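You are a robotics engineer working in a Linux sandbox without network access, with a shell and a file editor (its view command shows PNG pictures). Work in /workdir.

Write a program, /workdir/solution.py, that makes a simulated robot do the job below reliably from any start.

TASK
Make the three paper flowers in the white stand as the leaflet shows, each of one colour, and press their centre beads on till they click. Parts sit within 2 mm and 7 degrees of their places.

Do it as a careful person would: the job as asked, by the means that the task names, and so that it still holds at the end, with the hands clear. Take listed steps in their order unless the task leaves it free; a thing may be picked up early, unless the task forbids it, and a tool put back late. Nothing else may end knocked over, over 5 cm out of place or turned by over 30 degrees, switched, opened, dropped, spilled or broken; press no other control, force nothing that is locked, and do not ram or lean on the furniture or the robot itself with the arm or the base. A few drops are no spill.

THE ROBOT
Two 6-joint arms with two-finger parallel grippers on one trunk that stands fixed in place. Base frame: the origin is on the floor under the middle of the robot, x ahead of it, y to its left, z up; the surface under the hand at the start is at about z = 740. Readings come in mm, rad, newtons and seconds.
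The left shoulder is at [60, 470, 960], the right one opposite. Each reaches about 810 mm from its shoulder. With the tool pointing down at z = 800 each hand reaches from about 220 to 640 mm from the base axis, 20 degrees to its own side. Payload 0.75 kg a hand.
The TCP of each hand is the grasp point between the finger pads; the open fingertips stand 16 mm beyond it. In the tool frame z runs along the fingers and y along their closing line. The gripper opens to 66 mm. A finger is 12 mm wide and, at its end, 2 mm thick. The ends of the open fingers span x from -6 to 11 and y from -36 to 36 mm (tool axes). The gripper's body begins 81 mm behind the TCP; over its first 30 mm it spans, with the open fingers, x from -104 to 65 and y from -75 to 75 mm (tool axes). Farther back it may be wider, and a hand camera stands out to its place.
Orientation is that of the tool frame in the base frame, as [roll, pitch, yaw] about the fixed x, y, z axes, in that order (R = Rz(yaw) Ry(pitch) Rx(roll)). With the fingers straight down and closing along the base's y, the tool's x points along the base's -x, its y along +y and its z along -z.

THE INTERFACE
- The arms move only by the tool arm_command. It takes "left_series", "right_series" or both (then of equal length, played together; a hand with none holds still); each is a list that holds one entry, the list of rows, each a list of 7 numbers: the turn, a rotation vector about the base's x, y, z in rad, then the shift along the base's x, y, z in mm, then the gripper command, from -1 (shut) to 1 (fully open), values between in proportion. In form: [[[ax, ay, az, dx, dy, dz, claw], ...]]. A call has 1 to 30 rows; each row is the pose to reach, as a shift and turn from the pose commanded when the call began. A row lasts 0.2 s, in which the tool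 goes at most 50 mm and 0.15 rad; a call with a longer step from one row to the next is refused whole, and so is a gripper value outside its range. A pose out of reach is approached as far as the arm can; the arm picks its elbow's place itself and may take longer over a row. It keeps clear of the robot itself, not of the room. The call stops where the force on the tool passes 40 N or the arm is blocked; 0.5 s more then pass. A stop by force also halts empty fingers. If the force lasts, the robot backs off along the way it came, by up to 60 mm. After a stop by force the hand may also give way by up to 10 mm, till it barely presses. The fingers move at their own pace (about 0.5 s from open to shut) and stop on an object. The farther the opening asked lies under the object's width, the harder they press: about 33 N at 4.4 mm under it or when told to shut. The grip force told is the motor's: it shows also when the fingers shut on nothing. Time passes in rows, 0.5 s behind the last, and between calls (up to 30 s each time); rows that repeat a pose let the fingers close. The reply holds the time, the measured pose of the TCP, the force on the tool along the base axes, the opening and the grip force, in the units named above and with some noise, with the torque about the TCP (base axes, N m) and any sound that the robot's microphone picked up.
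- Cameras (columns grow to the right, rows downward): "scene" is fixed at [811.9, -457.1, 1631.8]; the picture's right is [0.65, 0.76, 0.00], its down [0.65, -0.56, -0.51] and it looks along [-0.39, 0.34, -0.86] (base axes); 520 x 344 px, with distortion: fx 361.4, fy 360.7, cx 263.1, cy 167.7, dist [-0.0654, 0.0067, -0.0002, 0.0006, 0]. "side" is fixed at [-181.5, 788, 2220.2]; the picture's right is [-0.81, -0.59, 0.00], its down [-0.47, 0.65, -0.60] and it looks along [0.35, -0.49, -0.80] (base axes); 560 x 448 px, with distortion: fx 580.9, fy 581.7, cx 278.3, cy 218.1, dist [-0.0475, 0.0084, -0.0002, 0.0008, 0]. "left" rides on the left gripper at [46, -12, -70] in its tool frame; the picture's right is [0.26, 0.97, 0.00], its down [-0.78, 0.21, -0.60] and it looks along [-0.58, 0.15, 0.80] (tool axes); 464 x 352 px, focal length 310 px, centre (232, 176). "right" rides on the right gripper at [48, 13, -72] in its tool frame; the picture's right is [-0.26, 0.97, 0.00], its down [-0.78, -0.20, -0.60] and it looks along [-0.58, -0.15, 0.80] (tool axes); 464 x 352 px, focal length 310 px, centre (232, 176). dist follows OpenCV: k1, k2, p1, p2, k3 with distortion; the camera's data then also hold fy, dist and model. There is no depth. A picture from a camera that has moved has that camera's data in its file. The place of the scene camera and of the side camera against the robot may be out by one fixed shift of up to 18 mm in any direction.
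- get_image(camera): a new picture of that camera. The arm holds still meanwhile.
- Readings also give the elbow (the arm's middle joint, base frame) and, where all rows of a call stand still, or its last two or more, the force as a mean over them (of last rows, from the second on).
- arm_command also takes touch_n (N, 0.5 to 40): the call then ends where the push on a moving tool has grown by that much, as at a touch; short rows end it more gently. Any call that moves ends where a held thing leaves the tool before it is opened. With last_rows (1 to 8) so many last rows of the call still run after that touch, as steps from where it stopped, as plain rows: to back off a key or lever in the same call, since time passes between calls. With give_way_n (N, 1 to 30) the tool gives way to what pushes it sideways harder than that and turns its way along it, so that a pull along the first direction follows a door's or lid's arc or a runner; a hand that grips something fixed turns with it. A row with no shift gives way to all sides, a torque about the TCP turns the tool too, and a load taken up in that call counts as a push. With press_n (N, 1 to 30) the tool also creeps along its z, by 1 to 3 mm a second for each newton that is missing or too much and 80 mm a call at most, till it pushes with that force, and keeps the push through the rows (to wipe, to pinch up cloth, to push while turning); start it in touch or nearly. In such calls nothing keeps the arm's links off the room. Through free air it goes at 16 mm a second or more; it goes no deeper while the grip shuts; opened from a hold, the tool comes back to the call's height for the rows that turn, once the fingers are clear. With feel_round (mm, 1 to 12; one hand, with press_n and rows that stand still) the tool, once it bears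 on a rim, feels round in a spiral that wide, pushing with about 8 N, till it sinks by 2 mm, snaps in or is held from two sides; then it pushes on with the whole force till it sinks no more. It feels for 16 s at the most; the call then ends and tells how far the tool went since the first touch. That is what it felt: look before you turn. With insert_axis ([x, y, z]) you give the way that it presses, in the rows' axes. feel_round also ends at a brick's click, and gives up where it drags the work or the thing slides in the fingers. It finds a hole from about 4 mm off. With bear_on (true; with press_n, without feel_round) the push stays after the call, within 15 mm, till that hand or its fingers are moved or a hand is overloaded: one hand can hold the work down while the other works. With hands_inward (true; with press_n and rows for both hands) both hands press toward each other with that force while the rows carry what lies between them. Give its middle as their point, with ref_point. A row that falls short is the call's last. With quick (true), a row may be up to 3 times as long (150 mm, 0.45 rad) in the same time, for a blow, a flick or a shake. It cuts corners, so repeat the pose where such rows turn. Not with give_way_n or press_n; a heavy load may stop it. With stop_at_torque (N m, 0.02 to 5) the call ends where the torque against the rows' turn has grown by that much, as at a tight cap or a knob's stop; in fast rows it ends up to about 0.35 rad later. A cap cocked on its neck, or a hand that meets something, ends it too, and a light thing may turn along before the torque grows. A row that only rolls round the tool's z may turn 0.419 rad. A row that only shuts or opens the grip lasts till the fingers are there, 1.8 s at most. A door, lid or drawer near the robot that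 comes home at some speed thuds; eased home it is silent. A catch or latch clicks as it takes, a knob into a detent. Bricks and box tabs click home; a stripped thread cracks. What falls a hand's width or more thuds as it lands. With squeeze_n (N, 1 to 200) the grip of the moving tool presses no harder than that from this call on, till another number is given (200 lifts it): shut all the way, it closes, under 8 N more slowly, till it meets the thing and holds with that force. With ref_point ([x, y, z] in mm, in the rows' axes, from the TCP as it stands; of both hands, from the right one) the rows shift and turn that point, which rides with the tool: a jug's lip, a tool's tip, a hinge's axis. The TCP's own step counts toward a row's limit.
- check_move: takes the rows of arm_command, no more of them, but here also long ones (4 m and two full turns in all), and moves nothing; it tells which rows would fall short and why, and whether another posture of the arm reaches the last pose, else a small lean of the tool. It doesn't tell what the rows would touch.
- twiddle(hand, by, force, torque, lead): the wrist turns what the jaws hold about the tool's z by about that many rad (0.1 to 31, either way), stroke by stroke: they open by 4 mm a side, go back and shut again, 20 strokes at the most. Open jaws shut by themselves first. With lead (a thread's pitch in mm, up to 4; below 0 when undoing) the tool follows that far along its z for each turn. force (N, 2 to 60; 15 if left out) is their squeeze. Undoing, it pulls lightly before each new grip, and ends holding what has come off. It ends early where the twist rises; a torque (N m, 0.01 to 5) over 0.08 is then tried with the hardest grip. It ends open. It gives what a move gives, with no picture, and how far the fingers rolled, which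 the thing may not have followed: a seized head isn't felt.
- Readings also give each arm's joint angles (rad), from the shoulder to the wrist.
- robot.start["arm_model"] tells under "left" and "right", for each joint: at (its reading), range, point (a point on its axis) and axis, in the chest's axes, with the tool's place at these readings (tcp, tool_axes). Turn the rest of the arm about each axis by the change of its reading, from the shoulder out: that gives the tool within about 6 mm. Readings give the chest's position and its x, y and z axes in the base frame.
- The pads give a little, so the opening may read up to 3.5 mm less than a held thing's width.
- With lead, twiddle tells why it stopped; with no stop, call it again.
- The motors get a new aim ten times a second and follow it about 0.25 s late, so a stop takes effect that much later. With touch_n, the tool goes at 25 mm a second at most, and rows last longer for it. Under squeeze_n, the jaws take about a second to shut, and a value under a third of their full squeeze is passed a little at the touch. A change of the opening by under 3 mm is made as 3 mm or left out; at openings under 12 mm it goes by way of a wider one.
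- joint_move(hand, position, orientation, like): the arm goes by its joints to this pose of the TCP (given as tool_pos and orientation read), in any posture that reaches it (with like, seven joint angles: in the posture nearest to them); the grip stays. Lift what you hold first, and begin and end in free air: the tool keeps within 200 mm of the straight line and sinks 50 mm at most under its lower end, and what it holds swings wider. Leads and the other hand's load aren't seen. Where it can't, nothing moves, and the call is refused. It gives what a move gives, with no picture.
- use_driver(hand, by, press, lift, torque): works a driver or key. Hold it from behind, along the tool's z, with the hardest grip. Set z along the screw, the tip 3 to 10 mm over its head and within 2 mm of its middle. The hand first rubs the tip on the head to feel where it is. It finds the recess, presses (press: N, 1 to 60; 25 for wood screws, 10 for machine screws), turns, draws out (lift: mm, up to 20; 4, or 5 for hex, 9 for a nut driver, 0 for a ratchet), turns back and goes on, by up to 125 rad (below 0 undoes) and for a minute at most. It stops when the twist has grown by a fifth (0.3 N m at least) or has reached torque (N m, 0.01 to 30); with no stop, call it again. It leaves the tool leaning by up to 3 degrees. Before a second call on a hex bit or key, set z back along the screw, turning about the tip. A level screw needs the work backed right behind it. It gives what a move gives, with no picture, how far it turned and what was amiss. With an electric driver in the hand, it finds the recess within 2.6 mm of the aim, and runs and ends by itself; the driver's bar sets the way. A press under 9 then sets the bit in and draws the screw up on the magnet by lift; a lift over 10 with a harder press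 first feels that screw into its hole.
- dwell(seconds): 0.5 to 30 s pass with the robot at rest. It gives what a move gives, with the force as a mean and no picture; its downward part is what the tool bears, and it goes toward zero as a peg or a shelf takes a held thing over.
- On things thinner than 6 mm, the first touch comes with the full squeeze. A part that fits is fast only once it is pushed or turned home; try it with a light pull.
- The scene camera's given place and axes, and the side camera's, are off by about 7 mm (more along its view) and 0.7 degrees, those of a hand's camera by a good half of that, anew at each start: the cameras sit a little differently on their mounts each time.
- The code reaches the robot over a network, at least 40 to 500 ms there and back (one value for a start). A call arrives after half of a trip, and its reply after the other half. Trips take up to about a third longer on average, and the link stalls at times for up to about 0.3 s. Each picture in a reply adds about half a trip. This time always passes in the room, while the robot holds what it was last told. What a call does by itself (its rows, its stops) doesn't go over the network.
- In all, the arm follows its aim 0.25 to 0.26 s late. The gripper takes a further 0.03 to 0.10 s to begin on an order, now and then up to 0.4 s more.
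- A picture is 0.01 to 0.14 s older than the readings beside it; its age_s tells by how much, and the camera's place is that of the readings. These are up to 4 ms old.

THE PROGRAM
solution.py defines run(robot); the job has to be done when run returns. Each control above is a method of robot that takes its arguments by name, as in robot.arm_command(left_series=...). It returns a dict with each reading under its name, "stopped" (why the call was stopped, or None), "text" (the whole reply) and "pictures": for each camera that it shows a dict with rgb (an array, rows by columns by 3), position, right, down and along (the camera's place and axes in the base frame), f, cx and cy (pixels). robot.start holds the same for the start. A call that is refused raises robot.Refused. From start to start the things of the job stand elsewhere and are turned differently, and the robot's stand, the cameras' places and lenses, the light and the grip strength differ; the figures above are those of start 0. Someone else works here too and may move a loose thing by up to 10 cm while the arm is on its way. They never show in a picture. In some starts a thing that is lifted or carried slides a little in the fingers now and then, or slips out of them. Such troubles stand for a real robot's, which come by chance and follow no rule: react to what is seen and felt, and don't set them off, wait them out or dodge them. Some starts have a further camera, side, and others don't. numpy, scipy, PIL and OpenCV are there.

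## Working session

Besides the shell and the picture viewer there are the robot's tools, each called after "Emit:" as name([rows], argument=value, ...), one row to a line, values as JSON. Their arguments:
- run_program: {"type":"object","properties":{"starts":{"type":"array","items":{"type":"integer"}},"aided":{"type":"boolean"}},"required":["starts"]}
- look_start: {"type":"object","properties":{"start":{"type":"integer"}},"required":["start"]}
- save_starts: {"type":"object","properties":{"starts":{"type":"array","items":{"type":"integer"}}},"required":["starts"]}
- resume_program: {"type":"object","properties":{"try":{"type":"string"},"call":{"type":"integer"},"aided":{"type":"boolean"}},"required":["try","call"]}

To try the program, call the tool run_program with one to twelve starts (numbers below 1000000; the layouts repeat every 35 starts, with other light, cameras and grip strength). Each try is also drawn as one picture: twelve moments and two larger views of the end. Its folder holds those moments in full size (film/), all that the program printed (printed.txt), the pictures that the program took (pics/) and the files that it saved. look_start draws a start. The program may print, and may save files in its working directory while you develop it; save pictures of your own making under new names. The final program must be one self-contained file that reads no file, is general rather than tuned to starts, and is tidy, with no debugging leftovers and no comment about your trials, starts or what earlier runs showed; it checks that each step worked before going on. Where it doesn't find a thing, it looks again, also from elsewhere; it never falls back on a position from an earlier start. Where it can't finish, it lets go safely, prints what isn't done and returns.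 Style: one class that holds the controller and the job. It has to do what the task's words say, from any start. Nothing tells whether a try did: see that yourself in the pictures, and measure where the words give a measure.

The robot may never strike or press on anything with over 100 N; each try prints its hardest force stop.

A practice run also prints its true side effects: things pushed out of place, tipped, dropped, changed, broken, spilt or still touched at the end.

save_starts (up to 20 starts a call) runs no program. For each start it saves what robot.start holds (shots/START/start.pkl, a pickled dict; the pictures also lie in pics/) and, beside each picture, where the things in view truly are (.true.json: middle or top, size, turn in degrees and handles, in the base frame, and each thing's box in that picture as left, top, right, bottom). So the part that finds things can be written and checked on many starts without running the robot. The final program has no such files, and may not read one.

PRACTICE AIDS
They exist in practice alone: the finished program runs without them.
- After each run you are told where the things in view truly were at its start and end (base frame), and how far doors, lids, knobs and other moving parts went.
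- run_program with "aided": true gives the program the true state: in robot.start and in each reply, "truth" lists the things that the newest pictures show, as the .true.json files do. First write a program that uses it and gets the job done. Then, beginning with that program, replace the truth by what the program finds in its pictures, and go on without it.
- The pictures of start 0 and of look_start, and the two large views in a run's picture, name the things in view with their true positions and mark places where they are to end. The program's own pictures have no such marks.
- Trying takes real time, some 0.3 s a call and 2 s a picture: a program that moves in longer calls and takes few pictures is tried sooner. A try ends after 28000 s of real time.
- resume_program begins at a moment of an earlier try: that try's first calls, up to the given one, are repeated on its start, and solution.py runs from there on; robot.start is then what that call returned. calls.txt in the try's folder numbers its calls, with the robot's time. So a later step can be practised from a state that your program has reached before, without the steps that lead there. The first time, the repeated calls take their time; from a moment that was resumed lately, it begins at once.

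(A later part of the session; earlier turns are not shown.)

```bash
cd /workdir; cat src/j_job.py
```

```text
    # ------------------------------------------------------------ the steps

    def lay_card(self, side, _):
        """Drops the card into the stand's recess, which two of its holes tell the place of."""
        hover = shifted(self.tool_for(side, "card", None), self.stand.pose[:3, 3] + 18 * UP)
        holes = {}
        for x in (-PITCH, PITCH, 0.0):
            hole = self.sight(side, hover, find_hole, apply(self.stand.pose, [x, 0, -RECESS]), 8) if len(holes) < 2 else None
            if hole is not None:
                holes[x] = hole
        if len(holes) < 2:
            raise RuntimeError("there is no view past the card")
        low, high = sorted(holes)
        along = holes[high] - holes[low]
        if abs(length(along) - (high - low)) > 2.5:
            self.stand.sure = False
            raise RuntimeError("the stand's holes don't agree")
        middle = (holes[low] + holes[high] - (low + high) * unit(along)) / 2
        self.move_stand(frame(middle + RECESS * UP, rotation(2, heading(along))))
        self.travel(side, shifted(self.tool_for(side, "card", None), self.stand.pose[:3, 3] + 18 * UP))
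        self.fit_load(self.look(side))
        tool = shifted(self.tool_for(side, "card", None), self.release_pose("card", None)[:3, 3])
        self.lower(side, tool, (5, 0), -1)
        self.let_go(side, self.seat("card", None), 6)
        self.rise(side, 20)

    def settle_card(self, *_):
        """Looks at the card in the stand, and draws each of its ends into the recess if it lies on the rim."""
        ends = box_corners((-87, 87), [0], [RECESS])
        for left in range(5, -1, -1):
            for shot in self.views_of(apply(self.stand.pose, box_corners(np.linspace(-105, 105, 9), (-34, 34), [0])), 230):
                rim = find_rim(shot, self.stand.pose)
                if rim is not None:
                    break
            else:
                self.stand.sure = False
                raise RuntimeError("the stand isn't where it was")
            seat = shifted(rim, -RECESS * UP)
            card, miss = fit(SHAPES["card"], ["green"], seat, [shot], (5, 0.01, 1e-4, 0.05), (4, 2, 0, 0))
            self.move_stand(frame(on_level(shot, project(shot, rim[:3, 3]), STAND_Z), rim[:3, :3]))
            offsets = apply(invert(seat) @ card, ends) - ends
            print('card seat', offsets.round(1).tolist(), round(float(miss), 3), 'rim z', rim[2, 3].round(1))  # DEBUG
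            if miss > FAIR_MISS["card"] or length(offsets).max() > 14:
                return False
            if np.abs(offsets).max() < (0.85 if left > 3 else 1.1) or not left:
                return length(offsets).max() < 2
            worst = np.argmax(length(offsets))
            shift = -self.stand.pose[:3, :3] @ offsets[worst]
            self.nudge(apply(self.seat("card", None), ends[worst] + offsets[worst] + UP), shift + 0.4 * unit(shift))

    def plant(self, side, flower):
        """Stands a stem in its hole, while the other hand watches its foot."""
        hole, tool = self.line_up(side, flower, find_card_hole, apply(self.stand.pose, [flower.x, 0, -RECESS]), 5, 16)
        self.travel(side, shifted(tool, 16 * UP))
        foot, tried, watched = self.arms[side].held.pose[:3, 3], [], False
        for guess in (0, 3, -3, 6, -6):
            for _ in range(2):
                posted = watched or (len(tried) < 4 and self.post_watcher(side, hole, tried))
                self.fit_load(self.look(side))
                watched = posted and self.watch_stem(side, hole)
                if watched or not posted:
                    break
            tool = self.upright_at(side, hole + (0 if watched else guess) * unit(np.cross(tool[:3, 1], UP)))
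            left = self.lower(side, tool, (9, 5.5, 1, -4.5), RECESS)
            if left > 1.8:
                self.jiggle(side)
                left = self.lower(side, tool, [-4.5], RECESS)
            if self.went_in(side, left) and self.went_in(side, self.lower(side, tool, (-9, -ENTRY), RECESS)):
                self.let_go(side, self.seat("stem", flower))
                self.rise(side, 65)
                return
            print('peck missed')  # DEBUG
            self.glide(side, shifted(tool, 16 * UP), foot, 5.0, force=np.zeros(3))
        raise RuntimeError("the stem missed its hole")

    def find_tip(self, shot, flower):
        """Notes how a flower's stem leans; returns whether the picture shows the tip of its pin."""
        top = find_pin(shot, self.pin_top(flower), 9)
        if top is not None:
            flower.lean = flower.lean + top - self.pin_top(flower)
        print('lean', flower.colour, None if top is None else flower.lean.round(1))  # DEBUG
        return top is not None

    def check_stem(self, _, flower):
        """Whether a stem's pin is seen over its hole."""
        flower.lean = np.zeros(3)
        return any(self.find_tip(shot, flower) for shot in self.close_views(self.pin_top(flower)))

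    def over_pin(self, side, flower):
        """Leads the held part onto the tip of a flower's pin; returns the tool's pose with the part's foot at the tip."""
        held, nominal = self.arms[side].held, self.pin_top(flower) - flower.lean
        height = max(self.pin_top(each)[2] for each in self.flowers) - nominal[2] + 10
        top, tool = self.line_up(side, flower, find_pin, self.pin_top(flower), 8, height)
        flower.lean, under = top - nominal, self.laid_under(held.part.kind, flower)
        if under.kind != "stem":
            seat = self.on_pin(under.kind, flower)
            pose, plainness = find_spin(self.past_load(self.arms[side].shot), under.kind, seat)
            if plainness > 0.45 and abs(turn_between(seat, pose)[2]) > 1.4 * ASKEW:
                under.sure = False
                raise RuntimeError(f"the {NAMES[under.kind]} has turned")
        self.travel(side, shifted(tool, 13 * UP))
        self.lower(side, tool, (7, 4), 0)
        if held.part.kind != "bead":
            shot = self.look(side)
            seen = find_pin_under(shot, shot.tool @ held.pose, SHAPES[held.part.kind].hub, top)
            flower.lean, tool = seen - nominal, shifted(tool, seen - top)
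        if not self.went_in(side, self.lower(side, tool, (2, 0, -2, -4.5), 0)):
            raise RuntimeError(f"the {NAMES[held.part.kind]} missed the pin")
        return tool

    def pin_shows(self, side, flower):
        """Whether the pin's top is seen in or over the held part's hub."""
        shot = self.look(side)
        pose = shot.tool @ self.arms[side].held.pose
        return find_pin(shot, apply(pose, apply(invert(pose), self.pin_top(flower)) * UP), 4) is not None

    @staticmethod
    def right_up(flower):
        """Notes that a leaning pin is being brought back near its place; returns the shift that does so."""
        shift = -flower.lean * max(1 - 1.5 / max(length(flower.lean), 1e-6), 0)
        flower.lean = flower.lean + shift
        return shift

    def thread(self, side, flower):
        """Threads a collar or a cup onto a flower's pin."""
        kind = self.arms[side].held.part.kind
        tool = shifted(self.over_pin(side, flower), self.right_up(flower))
        depth = self.pin_top(flower)[2] - self.release_pose(kind, flower)[2, 3]
        self.lower(side, tool, np.linspace(-4.5, -depth, int(depth / 7) + 2)[1:], 0)
        if not self.pin_shows(side, flower):
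            raise RuntimeError(f"the {NAMES[kind]} isn't on the pin")
        self.leave_on_pin(side, flower, TWISTS[kind].gape - TWISTS[kind].width)

    def leave_on_pin(self, side, flower, gap):
        """Lets go of a part on its pin, and backs out of the cups under it."""
        self.let_go(side, self.on_pin(self.arms[side].held.part.kind, flower), gap)
        self.rise(side, 7, 3.5)
        self.rise(side, self.pin_top(flower)[2] + 26 - apply(self.tool_pose(side), FINGERTIPS)[2])

    def check_petals(self, part, flower):
        """Whether a cup or collar is seen uppermost on its pin; None if it lay askew and had to be turned."""
        for shot in self.close_views(self.pin_top(flower)):
            pose = find_petals(shot, part.kind, part.colour, self.on_pin(part.kind, flower)) if self.find_tip(shot, flower) else None
            if pose is not None:
                break
        else:
            return False
        goal = frame(pose[:3, 3] + UP, self.seat(part.kind, flower)[:3, :3])
        if abs(turn_between(pose, goal)[2]) < ASKEW:
            return True
        side = self.take_hold(part, pose, goal)
        grasp = self.arms[side].held.pose
        try:
            self.glide(side, frame(apply(self.tool_pose(side) @ grasp, UP), goal[:3, :3]) @ invert(grasp), grasp[:3, 3], force=np.zeros(3))
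        finally:
            self.leave_on_pin(side, flower, TWISTS[part.kind].gape - TWISTS[part.kind].width)
        return None

    def press(self, side, spot):
        """Bears down on a spot with the held bead, harder and harder till it clicks, and eases off again.

        The commands lead the soft joints by what they give under each force.
        """
        arm, foot = self.arms[side], self.arms[side].held.pose[:3, 3]
        self.shut(side, 200)
        start, aims = arm.aim, [arm.aim]
        for force in range(3, 34, 3):
            start = shifted(start, 0.9 * (spot - apply(self.tool_pose(side), foot)) * [1, 1, 0])
            aims.append(forward(side, inverse(side, start) + give_under(side, arm.joints, foot, -force * UP)))
            self.send(side, aims[-1:] * 2)
            print('press', force, arm.held.part.clicked, (apply(self.tool_pose(side), foot) - spot).round(1), arm.opening)  # DEBUG
            if arm.held.part.clicked:
                break
        self.send(side, aims[::-1])
        print('eased', (apply(self.tool_pose(side), foot) - spot).round(1))  # DEBUG

    def fasten(self, side, flower, spin):
        """Presses the held bead home unless it has clicked, and leaves the flower upright, turned by an angle."""
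        held, seat = self.arms[side].held, self.on_pin("bead", flower)
        try:
            if not held.part.clicked:
                self.press(side, seat[:3, 3])
            for angle in (spin, 0.0):
                pose = self.tool_pose(side) @ held.pose
                goal = frame([*seat[:2, 3], pose[2, 3]], rotation(2, angle) @ pose[:3, :3])
                if angle or length(goal[:3, 3] - pose[:3, 3]) > 1:
                    self.glide(side, goal @ invert(held.pose), held.pose[:3, 3], 3.0, force=np.zeros(3))
            print('upright', (self.tool_pose(side) @ held.pose - seat)[:3, 3].round(1))  # DEBUG
        finally:
            self.leave_on_pin(side, flower, 7)
            self.open_to(side, 45)

    def cap(self, side, flower):
        """Drops a bead onto a flower's pin, before the fingers get down into the small cup."""
        self.over_pin(side, flower)
        self.leave_on_pin(side, flower, 4.5)
        self.open_to(side, 45)

    def check_bead(self, part, flower):
        """Whether a bead is seen on its flower; None if it had to be pressed home or its flower had to be set straight."""
        seat = shifted(self.on_pin("bead", flower), UNCLICKED * (not part.clicked) * UP)
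        for shot in self.close_views(self.pin_top(flower)):
            pose, miss = fit(SHAPES["bead"], ["brown"], seat, [shot], (5, 1e-3, 1e-4, 1e-4), (8, 4, 2, 0, 0))
            print('bead', flower.colour, (pose - seat)[:3, 3].round(1), 'miss %.2f' % miss, part.clicked)  # DEBUG
            if miss < FAIR_MISS["bead"]:
                flower.lean = (pose - self.seat("bead", flower))[:3, 3] * [1, 1, 0]
                bloom = find_bloom(shot, flower.colour, self.on_pin("large", flower))
                if bloom is not None and length((bloom - pose)[:2, 3]) < 5:
                    break
        else:
            return False
        spin = turn_between(bloom, self.seat("large", flower))[2]
        spin *= part.clicked and abs(spin) > ASKEW
        if part.clicked and length(flower.lean) > ASLANT:
            self.locate_stand()
            flower.lean = (pose - self.seat("bead", flower))[:3, 3] * [1, 1, 0]
        if part.clicked and not spin and length(flower.lean) < ASLANT:
            return True
        side = self.take_hold(part, pose, pose @ frame(axes=rotation(2, spin)))
        self.right_up(flower)
        self.fasten(side, flower, spin)
        return None

    def confirm(self, part, flower):
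        """Makes sure that a part is in its place; if it isn't, the part under it is in doubt too."""
        check = {"card": self.settle_card, "stem": self.check_stem, "bead": self.check_bead}.get(part.kind, self.check_petals)
        verdict = check(part, flower)
        part.sure = bool(verdict)
        if verdict or verdict is None:
            return
        if flower and self.locate_stand():
            raise RuntimeError("the stand has moved")
        if flower and part.kind != "stem":
            self.laid_under(part.kind, flower).sure = False
        part.last, part.pose, part.placed, part.clicked = part.pose[:3, 3] * [1, 1, 0] + STAND_Z * UP, None, None, False
        raise RuntimeError(f"the {NAMES[part.kind]} isn't in its place")

    def advance(self, kind, flower):
        """Does the next thing toward putting one part in its place."""
        side = next((side for side, arm in self.arms.items() if arm.held), None)
        parts = [part for part in self.parts if part.kind == kind and not part.placed
                 and (kind not in CUPS or part.colour == flower.colour)]
        if kind == "stem" and self.stem_in(flower):
            self.stem_in(flower).placed = flower
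        laid = self.laid(kind, flower)
        if not self.stand.sure:
            self.locate_stand()
        elif side:
            self.deliver(side, flower, not laid and any(part is self.arms[side].held.part for part in parts))
        elif laid:
            self.confirm(laid, flower)
        else:
            known = [part for part in parts if part.pose is not None]
            lost = [part for part in parts if part.pose is None and part.last is not None]
            part = self.choose(known, flower) if known and not lost else (lost + parts)[0]
            if not part.sure:
                self.locate(part)
            elif part.misses >= 3:
                self.shove(part)
            else:
                part.misses += 1
                self.pick(part, self.plan(part, flower))

    def deliver(self, side, flower, due):
        """Puts the held part in its place if it is due there and held fit for that; else puts it down."""
        held = self.arms[side].held
        held.tries, held.bound = held.tries + 1, None
        if held.detours or held.tries > TRIES_PER_GRASP or not due:
            self.put_down(side, flower)
            return
        held.bound = Record(seat=self.seat(held.part.kind, flower), holder=flower or self.stand)
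        try:
            {"card": self.lay_card, "stem": self.plant, "bead": self.cap}.get(held.part.kind, self.thread)(side, flower)
        finally:
            if not self.arms[side].held:
                held.part.placed = flower or self.stand

    def attempt(self, action, *arguments):
        """Runs an action, after getting over the last mishap; returns whether it went without one."""
        try:
            if self.troubled:
                self.back_off()
                self.troubled = False
            action(*arguments)
        except (RuntimeError, self.robot.Refused) as trouble:
            print(f"Trouble: {trouble}.")
            self.troubled = True
        return not self.troubled

    def open_steps(self):
        parts = [self.laid(step.kind, step.flower) for step in self.steps]
        return [step for step, part in zip(self.steps, parts) if not (part and part.sure)]

    def follow_leaflet(self):
        """Always works on the first step that is still open. A flower that can't be finished is left as it is."""
        while True:
            stuck = [step.flower for step in self.open_steps() if step.patience <= 0]
            step = next((step for step in self.open_steps() if all(flower and flower is not step.flower for flower in stuck)), None)
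            if step is None:
                return
            step.patience -= 0.2 if self.attempt(self.advance, step.kind, step.flower) else 1

    def withdraw(self):
        """Puts down what a hand still holds and takes both hands away."""
        for side, arm in self.arms.items():
            if arm.held:
                self.put_down(side, self.flowers[-1])
            if not arm.parked:
                self.park(side)

    def work(self):
        """Makes the flowers, and looks each of them over once more at the end."""
        if self.stand.sure or any(self.attempt(self.survey) for _ in range(3)):
            self.follow_leaflet()
            for part in self.parts:
                part.sure &= part.kind != "bead"
            self.follow_leaflet()
        any(self.attempt(self.withdraw) for _ in range(4))
        for step in self.open_steps():
            print(f"Not done: the {NAMES[step.kind]}" + (f" of the {step.flower.colour} flower." if step.flower else "."))
        if not self.open_steps():
            print("The three flowers are made.")
```

```bash
cd /workdir; cat src/i_skills.py
```

```text
    # ------------------------------------------------------------ handling

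    def shut(self, side, squeeze):
        self.set_opening(side, 0)
        self.send(side, [self.arms[side].aim] * 2, squeeze_n=squeeze)

    def grips(self, side):
        """Whether the shut fingers stand as far apart as their part is wide."""
        arm = self.arms[side]
        return max(0.8 * arm.held.width - 4, 2) < arm.opening < arm.held.width + 4

    def open_to(self, side, opening):
        """Moves the fingers gently to an opening."""
        arm = self.arms[side]
        self.set_opening(side, opening)
        self.send(side, [arm.aim] * 3, squeeze_n=5)
        if arm.opening < opening - 1.5:
            print('blocked', opening, arm.opening)  # DEBUG

    def let_go(self, side, pose, gap=12.0):
        """Opens the fingers by a gap and notes the pose that the part should drop into."""
        arm = self.arms[side]
        part, arm.held = arm.held.part, None
        part.pose = pose
        if part.kind == "bead":
            self.shut(side, 4)
        self.open_to(side, min(GRASPS[part.kind].width + gap, OPEN))

    def free_view(self, side, opening):
        """The pixels of a hand's picture that the fingers leave free at an opening."""
        return self.past_fingers(Record(**{**vars(self.arms[side].shot), "opening": opening}))

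    def seen_from(self, side, poses, points):
        """Where points would lie in the hand's picture at other poses of the tool."""
        shot = self.arms[side].shot
        return project(shot, apply(shot.tool @ invert(poses), points))

    def check_place(self, part, shot):
        """Corrects a loose part's pose from a close picture, and makes sure that it lies about as expected."""
        shape, before = SHAPES[part.kind], part.pose
        top = find_pin(shot, apply(before, STEM * UP), 6) if part.kind == "stem" and before[2, 2] > 0.5 else None
        if top is not None:
            part.sure, pose = True, frame(top - STEM * UP)
        else:
            view = self.clear_for(stalk_view(shot, before) if part.kind == "stem" else shot, part, lowest(shape, before) + 3)
            pose, miss = refit(part.kind, part.colour, before, [view], 4)
            agrees = length(apply(pose, shape.hull) - apply(before, shape.hull)).max() < 4
            part.sure, pose = miss < FAIR_MISS[part.kind] + 0.15 * agrees, self.settled(part.kind, pose)
            part.sure &= lowest(shape, pose) > TABLE_Z - 5
            print('check', part.kind, _p(before), '->', _p(pose), round(float(miss), 3))  # DEBUG
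        if part.sure:
            part.pose = pose
        if not part.sure or length(apply(pose, shape.hull) - apply(before, shape.hull)).max() > 9:
            raise RuntimeError(f"the {NAMES[part.kind]} isn't where it was")

    def ease_up(self, side):
        """Lifts the fingertips just off what they bear on, so that they can close."""
        print('ease', self.arms[side].opening)  # DEBUG
        self.glide(side, shifted(self.tool_pose(side), 0.8 * UP), force=np.zeros(3))

    def pick(self, part, plan):
        """Takes a part up, with a last look at it from just above."""
        side, table = plan.side, GRASPS[part.kind]
        arm, tool = self.arms[side], part.pose @ plan.grasp
        body, (width, gape) = apply(part.pose, SHAPES[part.kind].hull), span(part.kind, part.pose, plan.slack)
        above = shifted(tool, max(45, body[:, 2].max() + 18 - apply(tool, FINGERTIPS)[2]) * UP)
        opening = OPEN if self.room(side, above[None], OPEN, self.obstacles())[0] > 12 else gape
        in_view = sample(self.free_view(side, opening), self.seen_from(side, above, body)).mean() > 0.6
        in_view = part.kind == "stem" or (looks_down(tool) and (in_view or part.kind == "card"))
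        if not in_view:
            self.check_place(part, next(self.views_of(body, 140, 1), arm.shot))
        self.set_opening(side, opening)
        self.travel(side, above)
        if in_view:
            self.check_place(part, self.look(side))
        tool = part.pose @ plan.grasp
        self.set_opening(side, gape)
        self.steer(side, shifted(tool, 14 * UP), within=(1.5, 2.0), tries=2, pace=12.0)
        miss = self.steer(side, tool, tries=3, pace=6.0)
        part.sure = False
        if length(miss) > 3.5:
            raise RuntimeError(f"the fingers don't get round the {NAMES[part.kind]}")
        if miss[2] > 1:
            self.ease_up(side)
        self.shut(side, table.squeeze)
        if arm.opening > width + 0.5:
            self.ease_up(side)
            self.shut(side, table.squeeze)
        off = invert(self.tool_pose(side)) @ tool
        centred = frame(apply(off, FINGERTIPS) * [1, 0, 1], turn(turn_between(frame(), off) * [0, 1, 0])) @ frame(-FINGERTIPS)
        arm.held = Record(part=part, pose=centred @ invert(plan.grasp), width=width, detours=plan.detours, tries=0,
                          bound=None)
        print('shut', part.kind, side, arm.opening, 'miss', miss.round(1), _p(tool))  # DEBUG
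        if not self.grips(side):
            self.let_go(side, part.pose)
            raise RuntimeError(f"the fingers missed the {NAMES[part.kind]}")
        self.rise(side, 45 if part.kind == "stem" else 35, pace=6.0)
        self.fit_load(self.look(side))
        part.misses = 0

    def past_load(self, shot):
        """The picture without what the hand holds."""
        held = self.arms[shot.side].held
        if not held:
            return shot
        shape = SHAPES[held.part.kind]
        return without(shot, apply(shot.tool @ held.pose, shape.hull + 1.5 * np.sign(shape.hull - shape.centre)))

    def fit_load(self, shot):
        """Finds how the part lies in the hand; returns whether the picture showed that well."""
        held = self.arms[shot.side].held
        part, pose = held.part, shot.tool @ held.pose
        if not self.grips(shot.side):
            raise RuntimeError(f"the {NAMES[part.kind]} has slipped from the fingers")
        if part.kind == "stem":
            seen = find_held_stem(shot, pose) if held.pose[0, 2] > 0.3 else None
            print('load stem', None if seen is None else ((seen - pose)[:3, 3].round(1), np.degrees(turn_between(pose, seen)).round(1)), shot.opening)  # DEBUG
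            held.pose = held.pose if seen is None else invert(shot.tool) @ seen
            return seen is not None
        view = self.alone(shot, part)
        if shown(view, SHAPES[part.kind], pose) < 0.15:
            print('load hidden')  # DEBUG
            return False
        pose, miss = refit(part.kind, part.colour, pose, [view])
        print('load', part.kind, 'moved', (pose - shot.tool @ held.pose)[:3, 3].round(1), 'turn', np.degrees(turn_between(shot.tool @ held.pose, pose)).round(1), 'miss %.3f shown %.2f' % (miss, shown(view, SHAPES[part.kind], pose)), shot.opening)  # DEBUG
        if miss < FAIR_MISS[part.kind] + 0.1:
            held.pose = invert(shot.tool) @ pose
        return miss < FAIR_MISS[part.kind]

    def peek(self, side, pose, points, other=None):
        """A picture of some points past the hand's load, from near a pose, with little behind the load that looks like it.

        Given another picture, it is taken from a different direction than that one.
        """
        arm = self.arms[side]
        beside = self.past_load(arm.shot).clear
        shifts = np.concatenate([ring(radius, lift, count=16) for radius in range(0, 121, 8) for lift in (0, 15, 35)])
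        free = grow(np.pad(beside, 1), -9)[1:-1, 1:-1]
        shifts = shifts[sample(free, self.seen_from(side, shifted(pose, shifts), points)).all(-1)]
        poses, eye = shifted(pose, shifts), arm.model.mount[:3, 3]
        ways = unit(points.mean(0) - apply(poses, eye))
        costs = length(shifts) / 50 + 3 * length(ways[:, :2]) + 0.3 * strain(self.joints_for(side, poses), 1.0)
        for part in self.lookalikes(arm.held.part):
            pixels = self.seen_from(side, poses, as_balls(part.kind, part.pose)[:, :3])
            costs += np.minimum(0.15 * sample(grow(arm.shot.clear & ~beside, 6), pixels).sum(-1), 1.5)
        if other:
            costs -= 9 * np.minimum(length(ways - unit(points.mean(0) - other.pose[:3, 3])), 0.45)
        obstacles = self.obstacles()
        for k in np.argsort(costs)[:np.isfinite(costs).sum()]:
            if self.room(side, poses[k:k + 1], arm.opening, obstacles)[0] > 6:
                self.travel(side, poses[k])
                return self.look(side)
        return None

    def sight(self, side, pose, finder, guess, reach):
        """Finds a hole or a pin past the hand's load, and checks the load too; None if there is no view of it."""
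        shot = None
        for _ in range(3):
            shot = self.peek(side, pose, guess + ring(reach, 0), shot)
            if shot is None:
                return None
            self.fit_load(shot)
            spot = finder(self.past_load(shot), guess, reach)
            if spot is not None:
                print('sight', (spot - guess).round(1))  # DEBUG
                return spot
        self.stand.sure = False
        raise RuntimeError("the stand isn't where it was")

    def tool_for(self, side, kind, flower):
        """The tool's pose in the frame of the held part's place, chosen anew if the part has turned in the fingers."""
        held = self.arms[side].held
        goal = self.release_pose(kind, flower)
        tools, costs = self.give_costs(side, held.part, invert(held.pose)[None], goal, slack=1.0)
        costs = costs[0] + 0.1 * length(self.joints_for(side, tools[0]) - self.arms[side].joints)
        if costs.min() == np.inf:
            held.tries = TRIES_PER_GRASP
            raise RuntimeError(f"the {NAMES[kind]} sits badly in the fingers")
        return shifted(tools[0, np.argmin(costs)], -goal[:3, 3])

    def line_up(self, side, flower, finder, guess, reach, height):
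        """Finds a hole or pin from a height over it; returns it and the tool's pose with the held part's foot there."""
        kind = self.arms[side].held.part.kind
        for _ in range(2):
            planned = self.tool_for(side, kind, flower)
            guess = self.sight(side, shifted(planned, guess + height * UP), finder, guess, reach)
            if guess is None:
                raise RuntimeError(f"there is no view past the {NAMES[kind]}")
            tool = self.tool_for(side, kind, flower)
            if length(turn_between(planned, tool)) < 0.12:
                break
        return guess, shifted(tool, guess)

    def upright_at(self, side, spot):
        """The tool's pose, turned as little as can be, with the held part upright and its foot at a spot."""
        grasp = self.arms[side].held.pose
        axes = (self.tool_pose(side) @ grasp)[:3, :3]
        return frame(spot, turn(np.cross(axes[:, 2], UP)) @ axes) @ invert(grasp)

    def post_watcher(self, side, hole, tried):
        """Brings the other hand, if it can, to where it sees the held stem over a hole from a side not yet tried."""
        watcher, arm, tool = OTHER[side], self.arms[side], self.tool_pose(side)
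        busy = arm_balls(side, arm.joints)
        obstacles = np.r_[self.obstacles(), busy, busy + [0, 0, 60, 0]]
        poses, costs = map(np.concatenate, zip(*(
            self.viewpoints(watcher, hole + np.outer([0, 25, 50], UP), distance, SIDEWAYS, obstacles) for distance in (200, 260, 320))))
        ways = (hole - apply(poses, self.arms[watcher].model.mount[:3, 3])) * [1, 1, 0]
        costs += length(ways) / 100 + 8 * (unit(ways) @ unit(np.cross(tool[:3, 1], UP))) ** 2
        for part in self.lookalikes(arm.held.part):
            if part.kind == "stem" and length((part.pose[:3, 3] - hole)[:2]) < 2.5 * PITCH:
                costs += 2 * (np.abs(np.cross(unit(ways), part.pose[:3, 3] - hole)[:, 2]) < 20)
        for way in tried:
            costs += 4 * (unit(ways) @ way > 0.97)
        if not len(costs):
            return False
        tried.append(unit(ways)[np.argmin(costs)])
        print('watcher', _p(poses[np.argmin(costs)]), costs.min().round(1), ways[np.argmin(costs)].round())  # DEBUG
        self.set_opening(watcher, OPEN)
        self.travel(watcher, poses[np.argmin(costs)], alone=False)
        return True

    def watch_stem(self, side, hole):
        """Corrects the held stem's swing, which its own hand can't see; returns whether the other hand's picture showed it."""
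        held, tool, shot = self.arms[side].held, self.tool_pose(side), self.look(OTHER[side])
        pose = tool @ held.pose
        seen = find_card_hole(without(shot, apply(pose, rings((4.5, 0), (4.5, 60)))), hole, 7, 0.27)
        if seen is None:
            return False
        shot.pose = shifted(shot.pose, hole - seen)
        way = unit(np.cross(tool[:3, 1], UP))
        swing = find_swing(shot, pose, way)
        print('watch', (seen - hole).round(1), way.round(2), (pose[:3, 3] - hole).round(1))  # DEBUG
        if swing is not None:
            held.pose = invert(tool) @ frame(pose[:3, 3] + swing * way, turn(np.cross(way, UP) * swing / SHOULDER_Z) @ pose[:3, :3])
        return swing is not None

    def lower(self, side, tool, heights, contact):
        """Brings the held part down in exact steps toward a pose of the tool; under a height it may be touching.

        It gives up where the part is held up. Returns by how much the tool is still too high.
        """
        foot = self.arms[side].held.pose[:3, 3]
        for height in heights:
            if height > contact:
                self.steer(side, shifted(tool, height * UP), foot, (0.55, 1.3))
            else:
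                self.glide(side, shifted(tool, height * UP), foot, force=np.zeros(3))
            place = apply(self.tool_pose(side), foot) - apply(tool, foot)
            print('  lowered', round(height, 1), (place - height * UP).round(1))  # DEBUG
            if height <= contact and place[2] > height + 3.5:
                break
        return place[2] - heights[-1]

    def jiggle(self, side):
        """Circles and bobs the hand a little, so that a part that bears on a hole's rim finds the hole."""
        aim = self.arms[side].aim
        circle = np.r_[ring(2.5, 0, count=4), ring(4.5, 0, count=6)]
        self.send(side, [shifted(aim, shift + rise * UP) for shift in circle for rise in (4, 4, -3, -3)] + [aim])

    def went_in(self, side, left):
        """Whether the held part came down freely, without being pushed up or over in the fingers."""
        held, shot = self.arms[side].held, self.look(side)
        before = held.pose
        if not self.fit_load(shot):
            held.pose = before
        change = shot.tool @ held.pose @ invert(before) @ invert(shot.tool)
        middle = apply(shot.tool @ before, SHAPES[held.part.kind].centre)
        return left + (apply(change, middle) - middle)[2] < 3 and change[2, 2] > 0.985

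    def nudge(self, spot, shift):
        """Bears lightly on a spot of a flat thing with shut fingertips, and draws it along by a small shift."""
        corner, obstacles = np.array([-1.4, 0, TIP]), self.obstacles()
        tilts = np.radians(np.repeat([20, 30, 40, 50], 24))
        poses = frame(spot, leaning(np.tile(np.arange(24) * np.pi / 12, 4), tilts)) @ frame(-corner)
        costs = np.array([self.pose_costs(side, shifted(poses, 6 * UP), 0, obstacles, 20) + tilts + 1.5 * arm.parked
                          + 0.1 * length(self.joints_for(side, poses) - arm.joints) for side, arm in self.arms.items()])
        if costs.min() == np.inf:
            raise RuntimeError("the fingertips don't reach the spot")
        hand, best = np.unravel_index(np.argmin(costs), costs.shape)
        side, pose = SIDES[hand], poses[best]
        self.set_opening(side, 0)
        self.travel(side, shifted(pose, 14 * UP))
        self.steer(side, shifted(pose, 3 * UP), corner, (2.0, 1.5), 2)
        self.glide(side, shifted(pose, -1.5 * UP), corner, 3.0, force=-NUDGE * UP)
        start = self.tool_pose(side)
        for drag in (0.4, 0.7, 1.0):
            self.glide(side, shifted(start, shift), corner, 1.5, force=NUDGE * (drag * unit(shift) - UP))
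            gone = apply(self.tool_pose(side), corner) - apply(start, corner)
            print('nudge', side, shift.round(1), drag, gone.round(1), (apply(start, corner) - spot).round(1))  # DEBUG
            if gone @ unit(shift) > length(shift) - 0.7:
                break
        self.glide(side, self.tool_pose(side), corner, force=-0.5 * NUDGE * UP)
        self.glide(side, shifted(self.tool_pose(side), 10 * UP), corner, 4.0, force=np.zeros(3))

    def shove(self, part):
        """Pushes a part that can't be grasped where it lies toward bare table, with shut fingertips."""
        shape, obstacles = SHAPES[part.kind], self.obstacles(but=part)
        middle, body = apply(part.pose, shape.centre), as_balls(part.kind, part.pose)
        part.sure, part.misses, best = False, 0, Record(cost=np.inf)
        if length(self.fixtures[:, :3] - part.pose[:3, 3]).min() < 5 or (part.kind == "stem" and part.pose[2, 2] > 0.9):
            return
        axes = leaning(np.tile(np.arange(12) * np.pi / 6, 3), np.radians(np.repeat([12, 32, 52], 12)))
        for way, rise in product(ring(1, 0, count=16), (-3, 5)):
            spots = middle + np.outer(np.linspace(((body[:, :3] - middle) @ way).min() - 13, 18, 4), way)
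            spots[:, 2] = max(middle[2] + rise, self.floor_under(spots, 8).max() + 2.5)
            poses = frame(spots[:, None] + np.outer(np.abs(axes[:, 2, 0]) * 5, UP), axes) @ frame([-3.6, 0, -TIP])
            swept = np.concatenate([body[:, :3] + step * way for step in (15, 30, 45)])
            crowded = np.exp(np.clip(obstacles[:, 3] - cdist(swept, obstacles[:, :3]), -60, 0).max() / 4 + 3)
            cramped = max(shape.radius + 15 - on_grid(self.plain, (middle + 45 * way)[None])[0], 0) / 10
            for side, arm in self.arms.items():
                costs = (self.pose_costs(side, poses[0], 0, np.r_[obstacles, body], 30, 1.0)
                         + self.pose_costs(side, poses[1:], 0, obstacles, 30, 1.0).max(0)
                         + crowded + cramped + (rise > 0) + 1.5 * arm.parked)
                if costs.min() < best.cost:
                    best = Record(cost=costs.min(), side=side, poses=poses[:, np.argmin(costs)], way=way)
        if best.cost == np.inf:
            raise RuntimeError(f"there is no way to push the {NAMES[part.kind]} free")
        print('shove', part.kind, best.side, best.way.round(2), round(best.cost, 1), _p(best.poses[0]))  # DEBUG
        self.set_opening(best.side, 0)
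        self.travel(best.side, shifted(best.poses[0], 25 * UP))
        self.steer(best.side, best.poses[0], within=(2.0, 1.5), tries=2, pace=6.0)
        part.pose = shifted(part.pose, 40 * best.way)
        part.pose[2, 3] += self.floor_under(part.pose[:3, 3]) - lowest(shape, part.pose)
        self.glide(best.side, best.poses[-1], pace=5.0, force=np.zeros(3))
        self.rise(best.side, 45)

    def take_hold(self, part, pose, goal):
        """Grips a part where it lies on its pin, so that it can be brought to a goal; returns the hand."""
        table, obstacles = TWISTS[part.kind], self.obstacles()
        obstacles = obstacles[length(obstacles[:, :2] - pose[:2, 3]) > SHAPES["large"].radius + 4]
        grasps = table.symmetry @ table.poses[:, None]
        costs = np.array([sum(self.pose_costs(side, end @ grasps, table.gape, obstacles, 35) for end in (pose, goal))
                          + table.costs[:, None] + 0.1 * length(self.joints_for(side, pose @ grasps) - arm.joints)
                          + 1.5 * arm.parked for side, arm in self.arms.items()])
        if costs.min() == np.inf:
            raise RuntimeError(f"no grasp is found to turn the {NAMES[part.kind]}")
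        hand, *best = np.unravel_index(np.argmin(costs), costs.shape)
        side, grasp = SIDES[hand], grasps[tuple(best)]
        self.set_opening(side, max(table.gape, 45))
        self.travel(side, shifted(pose @ grasp, 40 * UP))
        shot, tip = self.look(side), apply(pose, (STEM - STACK[part.kind][0]) * UP)
        if part.kind == "bead":
            pose = fit(SHAPES["bead"], ["brown"], pose, [shot], (3, 1e-3, 1e-4, 1e-4), (3, 1.5, 0, 0))[0]
        elif (top := find_pin(shot, tip, 5)) is not None:
            pose = shifted(pose, top - tip)
        self.set_opening(side, table.gape)
        self.steer(side, shifted(pose @ grasp, 10 * UP), within=(1.0, 2.0), tries=3)
        for height in (0, -1.5, -3):
            self.steer(side, shifted(pose @ grasp, height * UP), within=(0.9, 0.9), tries=3, pace=5.0)
            self.shut(side, table.squeeze)
            print('take hold', part.kind, side, (self.tool_pose(side) - pose @ grasp)[:3, 3].round(1), self.arms[side].opening)  # DEBUG
            if self.arms[side].opening > table.width - 2:
                self.arms[side].held = Record(part=part, pose=invert(self.tool_pose(side)) @ pose, width=table.width, bound=None)
                return side
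            self.open_to(side, table.gape)
        raise RuntimeError(f"the fingers missed the {NAMES[part.kind]}")

    def put_down(self, side, flower):
        """Sets the held part down on the bare table, at the rest from which it gets on best."""
        held = self.arms[side].held
        part, best = held.part, Record(cost=np.inf)
        for detours in ([held.detours] if held.detours else []) + [None]:
            detours = detours or self.detours(part, flower, part.kind in ROUND)
            for rest, onward in zip(detours.rests, np.minimum(detours.onward, 50)):
                tools, costs = self.give_costs(side, part, invert(held.pose)[None], *release_at(part, rest), 0.4, 8)
                if costs.min() + onward < best.cost:
                    best = Record(cost=costs.min() + onward, rest=rest, tool=tools[0, np.argmin(costs)])
            if best.cost < np.inf:
                break
        else:
            raise RuntimeError(f"there is no room to put the {NAMES[part.kind]} down")
        print('put down', _p(best.rest), _p(best.tool), round(best.cost, 1))  # DEBUG
        for each in self.flowers:
            if np.allclose(best.rest, self.seat("stem", each)):
                self.plant(side, each)
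                part.sure = True
                return
        self.travel(side, shifted(best.tool, 16 * UP))
        self.steer(side, shifted(best.tool, 5 * UP), within=(3.0, 1.5), tries=2)
        self.steer(side, best.tool, within=(3.0, 1.0), tries=2, pace=3.0)
        part.sure = part.kind not in ROUND and (self.tool_pose(side) @ held.pose)[2, 2] > 0.85
        self.let_go(side, best.rest, 12 if part.sure or part.kind in ROUND else OPEN)
        self.rise(side, 35)

    def back_off(self):
        """After a mishap: lifts the working hand clear, and finds out whether it still holds its part."""
        for side, arm in self.arms.items():
            if arm.parked or not self.overview:
                continue
            before = self.tool_pose(side)
            if before[2, 3] < 940:
                self.rise(side, 35)
            if arm.held:
                self.shut(side, GRASPS[arm.held.part.kind].squeeze)
            if arm.held and not self.grips(side):
                part, bound = arm.held.part, arm.held.bound
                place = apply(before @ arm.held.pose, SHAPES[part.kind].centre)
                print(f"A {NAMES[part.kind]} has left the hand.")
                self.let_go(side, None)
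                part.sure, part.last = False, np.r_[place[:2], self.floor_under(place) + 8]
                if bound and length((place - bound.seat[:3, 3])[:2]) < 8:
                    part.pose, part.placed = bound.seat, bound.holder
```

```bash
cd /workdir; cat src/f_move.py src/d_head.py
```

```text
    # ------------------------------------------------------------ moving

    def take_readings(self, reply):
        self.reply = reply
        for side, arm in self.arms.items():
            arm.joints, arm.opening = read_joints(reply, side), reply[side + "_grip_width"]

    def send(self, side, aims, **options):
        """Plays commanded poses, one a row."""
        arm = self.arms[side]
        arm.parked, aims = False, in_rows(arm.aim, aims)
        for first in range(0, len(aims), 21):
            batch = aims[first:first + 21]
            rows = [[*map(float, turn_between(arm.aim, aim)), *map(float, aim[:3, 3] - arm.aim[:3, 3]), arm.grip]
                    for aim in batch]
            self.take_readings(self.robot.arm_command(**{side + "_series": [rows]}, **options))
            arm.aim = batch[-1]
            if arm.held and "snap" in self.reply["text"]:
                arm.held.part.clicked = True
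            if self.reply["stopped"] or "out of reach" in self.reply["text"]:
                self.guess_aim(side)
                raise RuntimeError(f"the {side} arm stopped ({self.reply['stopped'] or 'out of reach'})")

    def guess_aim(self, side):
        """Reckons from the readings what the arm has been told, where that is no longer known."""
        arm = self.arms[side]
        arm.aim, arm.synced = forward(side, arm.joints - self.band(side, arm.joints).mean(0)), False

    def jump(self, side, aim):
        """Goes through free air to a commanded pose, which makes the arm's aim known exactly."""
        self.take_readings(self.robot.joint_move(
            hand=side, position=aim[:3, 3].tolist(), like=joint_readings(side, inverse(side, aim)),
            orientation=Rotation.from_matrix(aim[:3, :3]).as_euler("xyz").tolist()))
        self.arms[side].aim, self.arms[side].synced = aim, True

    def set_opening(self, side, opening):
        """Sets the opening that the next rows ask for."""
        self.arms[side].grip = float(np.clip(2 * opening / OPEN - 1, -1, 1))

    def band(self, side, joints):
        """The least and the most by which each joint at rest leads its command."""
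        arm, (sag, friction) = self.arms[side], joint_loads(side, joints)
        return sag + arm.bias + np.outer([-1, 1], friction * arm.roughness)

    def follow(self, side, path):
        """Moves along a finely sampled path of joint readings, with the commands leading by the friction."""
        arm = self.arms[side]
        bands = np.linspace(self.band(side, path[0]), self.band(side, path[-1]), len(path) - 1)
        lead, commands = path[0] - inverse(side, arm.aim), []
        for before, joints, band in zip(path, path[1:], bands):
            lead = np.clip(lead - 4 * (joints - before), *band)
            commands.append(joints - lead)
        aims, rows = forward(side, np.array(commands)), [arm.aim]
        for k, aim in enumerate(aims[1:]):
            left = length(aims[-1, :3, 3] - aim[:3, 3])
            if (length(aim[:3, 3] - rows[-1][:3, 3]) > min(46, 10 + 0.8 * left)
                    or length(turn_between(rows[-1], aim)) > 0.145):
                rows.append(aims[k])
        self.send(side, rows[1:] + [aims[-1]] * 2)

    def path_through(self, side, poses):
        """Joint readings from the present ones through true poses, finely sampled."""
        knots = [self.arms[side].joints, *(self.joints_for(side, pose) for pose in poses)]
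        pieces = [np.linspace(a, b, int(np.abs((b - a) * [1, 1, 1, .5, .5, .4]).sum() / 0.006) + 2)[1:]
                  for a, b in zip(knots, knots[1:])]
        return np.concatenate([knots[:1], *pieces])

    def travel(self, side, pose, alone=True):
        """Takes the tool to a pose by the lowest way that has room, arriving from above."""
        arm, other = self.arms[side], OTHER[side]
        if alone and not self.arms[other].parked:
            self.park(other)
        if not arm.synced:
            self.jump(side, arm.aim)
        start, best = self.tool_pose(side), None
        obstacles = np.r_[self.obstacles(), arm_balls(other, self.arms[other].joints)]
        opening = max(arm.opening, (arm.grip + 1) * OPEN / 2)
        enough = min(22, self.room(side, np.array([start, pose]), opening, obstacles).min() - 2)
        for height in (0, 830, 880, 930, 980, 1030):
            rise = np.arange(start[2, 3] + 25, height + 25, 25) - start[2, 3]
            fall = np.arange(pose[2, 3] + 12, max(height + 25, pose[2, 3] + 13), 25)[::-1] - pose[2, 3]
            knots = [shifted(start, up * UP) for up in rise] + [shifted(pose, up * UP) for up in fall]
            path = self.path_through(side, [within_reach(side, knot) for knot in knots] + [pose])
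            poses = self.tool_pose(side, path[::5])
            away = np.minimum(*(length((poses - end)[:, :3].reshape(-1, 12) * np.tile([80, 80, 80, 1], 3))
                                for end in (start, pose)))
            spare = (self.room(side, poses, opening, obstacles) - np.minimum(enough + 0.15 * away, 25)).min()
            if best is None or spare > best[0]:
                best = spare, path
            if spare >= 0:
                break
        print('travel', side, height, round(float(best[0]), 1), len(best[1])) if height or best[0] < 0 else None  # DEBUG
        self.follow(side, best[1])
        lead = arm.joints - inverse(side, arm.aim)
        if np.abs(lead - np.clip(lead, *self.band(side, arm.joints)))[:3].max() > 0.016:
            print('implausible lead', side, (1000 * lead).round(), (1000 * self.band(side, arm.joints)).round())  # DEBUG
            self.guess_aim(side)
            self.jump(side, arm.aim)

    def park(self, side):
        """Takes a hand out of the other's way."""
        arm = self.arms[side]
        rest = frame([290, 450 * MIRROR[side], 1080], leaning(np.pi, 0))
        if self.overview:
            self.travel(side, rest @ frame(axes=rotation(2, np.clip(arm.joints[5], -2.4, 2.4))), alone=False)
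        else:
            self.jump(side, rest)
        arm.parked = True

    def best_aim(self, side, joints, aim, goal, point, seconds, force):
        """The next command that most surely brings a point of the tool to its place in the goal pose.

        Small turns only unsettle the wrist, so the command keeps its orientation if that is nearly right.
        """
        wanted = self.joints_for(side, goal)
        band, step = self.band(side, wanted) - give_under(side, wanted, point, force), wanted - joints
        fresh = forward(side, wanted - band.mean(0) + np.clip(step / 0.004, -1, 1) * (band[1] - band[0]) / 2)
        if length(turn_between(aim, fresh)) < (0.02 if length(step) > 0.04 else 0.05):
            fresh = frame(fresh[:3, 3], aim[:3, :3])
        weights = np.array([1, 1, 0.3])
        levers = weights @ jacobian(side, wanted)[:3] ** 2
        draws = np.random.default_rng(0).normal(size=(600, 3))
        draws[0] = 0
        for spread in (3.0, 1.0, 0.3):
            tries = shifted(fresh, draws * spread * [1, 1, 1.5])
            rests, variances = after_friction(joints, inverse(side, tries), band, seconds)
            misses = apply(self.tool_pose(side, rests), point) - apply(goal, point)
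            best = np.argmin(misses ** 2 @ weights + variances @ levers)
            fresh = tries[best]
        return fresh, rests[best]

    def glide(self, side, goal, point=FINGERTIPS, pace=8.0, rest=1, force=None):
        """Moves straight to a near pose, so many mm a row, and rests there for some rows.

        In free air it learns from the outcome. In touch it is given the force that the point is to exert.
        """
        arm = self.arms[side]
        start, before = self.tool_pose(side), arm.joints
        swing = turn_between(start, goal)
        way = apply(goal, point) - apply(start, point)
        count = int(max(length(way) / pace, length(swing) / 0.08)) + 1
        joints, aims = before, [arm.aim]
        arm.bias *= 0.9 if force is None else 1.0
        for k in range(1, count + 1):
            axes = turn(swing * k / count) @ start[:3, :3]
            pose = frame(apply(start, point) + way * k / count - axes @ point, axes)
            aim, joints = self.best_aim(side, joints, aims[-1], pose, point, 1.0 + 0.2 * rest if k == count else 0.2,
                                        np.zeros(3) if force is None else force)
            aims.append(aim)
        self.send(side, aims[1:] + aims[-1:] * rest)
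        if force is not None:
            return
        surprise, step = np.clip(arm.joints - joints, -0.008, 0.008), arm.joints - before
        arm.bias += 0.26 * surprise
        dragged = -np.sign(step) * (np.abs(step) > 0.003) * surprise / joint_loads(side, joints)[1]
        arm.roughness = np.clip(arm.roughness + 0.04 * dragged, 0.7, 1.4)

    def steer(self, side, goal, point=FINGERTIPS, within=(1.0, 1.0), tries=4, pace=8.0):
        """Glides, and corrects, till the tool's point is within so many mm of its place, sideways and in height.

        Returns the miss that is left.
        """
        for k in range(tries + 1):
            miss = apply(self.tool_pose(side), point) - apply(goal, point)
            if k == tries or (length(miss[:2]) < within[0] and abs(miss[2]) < within[1]):
                return miss
            self.glide(side, goal, point, pace, rest=14 if length(miss) < 2 else 1)

    def rise(self, side, height, pace=7.0):
        self.glide(side, within_reach(side, shifted(self.tool_pose(side), height * UP), 602), pace=pace)

    def resting_parts(self, but=None):
        """The parts, save one, that have a known place and aren't in a hand."""
        skipped = [but, *(arm.held.part for arm in self.arms.values() if arm.held)]
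        return [part for part in self.parts if part.pose is not None and not any(part is other for other in skipped)]

    def obstacles(self, but=None):
        """All that is known to stand on the table, as balls: x, y, z, radius."""
        things = [thing for thing in [self.stand, *self.resting_parts(but)] if thing.pose is not None]
        return np.concatenate([self.fixtures, *(as_balls(thing.kind, thing.pose) for thing in things)])

    def room(self, side, poses, opening, obstacles, load=True):
        """For each pose, the least gap from the hand and its load to the obstacles, the boards and the robot's body."""
        held = self.arms[side].held if load else None
        corners = apply(poses, hand_corners(opening))
        gaps = [(corners[..., 2] - (BOARD_Z if load else np.minimum(self.floor_under(corners, 40), BOARD_Z))).min(-1)]
        gaps.append(body_gap(side, forward(side, self.joints_for(side, poses)), opening))
        if load:
            gaps.append(apply(poses, FINGERTIPS)[:, 2] - BOARD_Z - 4)
        wrists = apply(poses, [0, 0, -90])
        pairs = np.nonzero(cdist(wrists, obstacles[:, :3]) < 200 + obstacles[:, 3])
        local = np.einsum("nij,ni->nj", poses[pairs[0], :3, :3], obstacles[pairs[1], :3] - poses[pairs[0], :3, 3])
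        near = hand_gap(local, opening)
        if held:
            shape = SHAPES[held.part.kind]
            inside = apply(invert(held.pose), local)
            beyond = np.maximum(np.abs(inside - shape.centre) - np.ptp(shape.points, axis=0) / 2, 0)
            near = np.minimum(near, length(beyond))
            gaps.append(apply(poses @ held.pose, shape.balls[:, :3])[..., 2].min(-1) - BOARD_Z - 4)
        gaps = np.min(gaps, 0)
        np.minimum.at(gaps, pairs[0], near - obstacles[pairs[1], 3])
        return gaps

    def look(self, side):
        """A picture from the hand's camera, with the camera's true place."""
        arm, picture = self.arms[side], self.robot.get_image(camera=side)["pictures"][side]
        shot = Record(side=side, image=(picture["rgb"] / arm.white).astype(np.float32), joints=arm.joints,
                      opening=arm.opening, focal=picture["f"], centre=np.array([picture["cx"], picture["cy"]]) - 0.5,
                      tool=self.tool_pose(side), masks={})
        shot.pose = shot.tool @ arm.model.mount
        shot.clear = self.past_fingers(shot)
        arm.shot = shot
        return shot

    def look_round(self, side, offset):
        """Takes one hand's pictures of the whole table, from its usual places shifted by an offset."""
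        shots = []
        self.set_opening(side, OPEN)
        for *place, azimuth, tilt in OVERVIEW[side]:
            azimuth = np.radians(azimuth) + heading(place - SHOULDER[side])
            self.travel(side, within_reach(side, frame(place + offset, leaning(azimuth, np.radians(tilt)))))
            shots.append(self.look(side))
        return shots

    def new_offset(self):
        """A shift that makes each round of pictures differ from those before it."""
        self.rounds += 1
        return apply(frame(axes=rotation(2, 2.4 * self.rounds)), [22.0, 0.0, 0.0]) * (self.rounds > 1)

# ---------------------------------------------------------------- the job

# How far joint offsets, link lengths, base place, base tilt, camera place and camera turn may be off.
ARM_ERRORS = np.array([.015, .015, .015, .06, .04, .06, 3, 3, 4, 4, 4, .006, .006, .5, .5, .5, .004, .004, .004])
FINGERTIPS = np.array([3.6, 0.0, 16.0])
# Where each hand looks at the whole table from: x, y, z, the lean's azimuth off the radial one, its tilt (degrees).
OVERVIEW = {
    "left": ((480, 385, 1105, 15, 35), (405, 200, 1020, 20, 40), (490, 260, 980, 30, 50), (335, -80, 975, 35, 50),
             (290, 105, 1000, 110, 50), (330, 330, 960, 175, 15), (300, 425, 1075, 160, 15),
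             (465, 385, 1030, -170, 20), (480, 315, 1020, -160, 20), (445, 155, 990, -140, 15)),
    "right": ((470, -415, 1065, -20, 30), (550, -410, 1035, -15, 45), (545, -235, 1010, -25, 50),
              (385, -85, 980, -20, 50), (310, 110, 1035, -50, 50), (440, -115, 1080, -75, 30),
              (530, -300, 990, -110, 35), (370, -50, 985, -145, 5), (480, -240, 985, 200, 5), (300, -205, 1050, 150, 20)),
}
# The tool's tilts (degrees), with their costs, at which its camera looks down on a thing, or at it from the side.
DOWNWARD = {28: 0, 20: 0.05, 36: 0.05, 44: 0.25, 52: 0.5, 60: 0.9, 5: 0.5}
SIDEWAYS = {-23: 0, -13: 0.3, -31: 0.3, 76: 0, 67: 0.3}


class Florist:
    """Controls both arms and does the job. A step that goes wrong raises RuntimeError and is tried again."""

    def __init__(self, robot):
        self.robot = robot
        self.arms = {}
        for side in SIDES:
            picture = robot.start["pictures"][side]
            axes = Rotation.from_matrix(np.transpose([picture[name] for name in ("right", "down", "along")]))
            tool = forward(side, read_joints(robot.start, side))
            self.arms[side] = Record(mount=invert(tool) @ frame(picture["position"], axes.as_matrix()),
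                                     white=white_of([picture["rgb"]]), aim=tool, grip=1.0, bias=np.zeros(6),
                                     roughness=np.ones(6), synced=False, parked=False, held=None, shot=None)
            self.set_errors(side, np.zeros(len(ARM_ERRORS)), [])
        self.take_readings(robot.start)
        self.overview = []
        self.rounds = 0
        self.troubled = False
        self.boards, self.blocks, self.easel, self.plain = [], [], None, None
        self.fixtures = np.zeros((0, 4))
        self.stand = Record(kind="stand", pose=None, sure=False)
        self.flowers = [Record(colour=colour, x=x, depth=depth, lean=np.zeros(3)) for colour, x, depth in FLOWERS]
        stock = [("card", "green"), *[("stem", "green")] * 3, *[("collar", "green")] * 3,
                 *((kind, colour) for colour in COLOURS for kind in CUPS), *[("bead", "brown")] * 3]
        self.parts = [Record(kind=kind, colour=colour, pose=None, last=None, miss=0.0, sure=False, misses=0,
                             placed=None, clicked=False)
                      for kind, colour in stock]
        leaflet = [("card", None), *((kind, flower) for kind in STACK for flower in self.flowers)]
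        self.steps = [Record(kind=kind, flower=flower, patience=PATIENCE) for kind, flower in leaflet]
```

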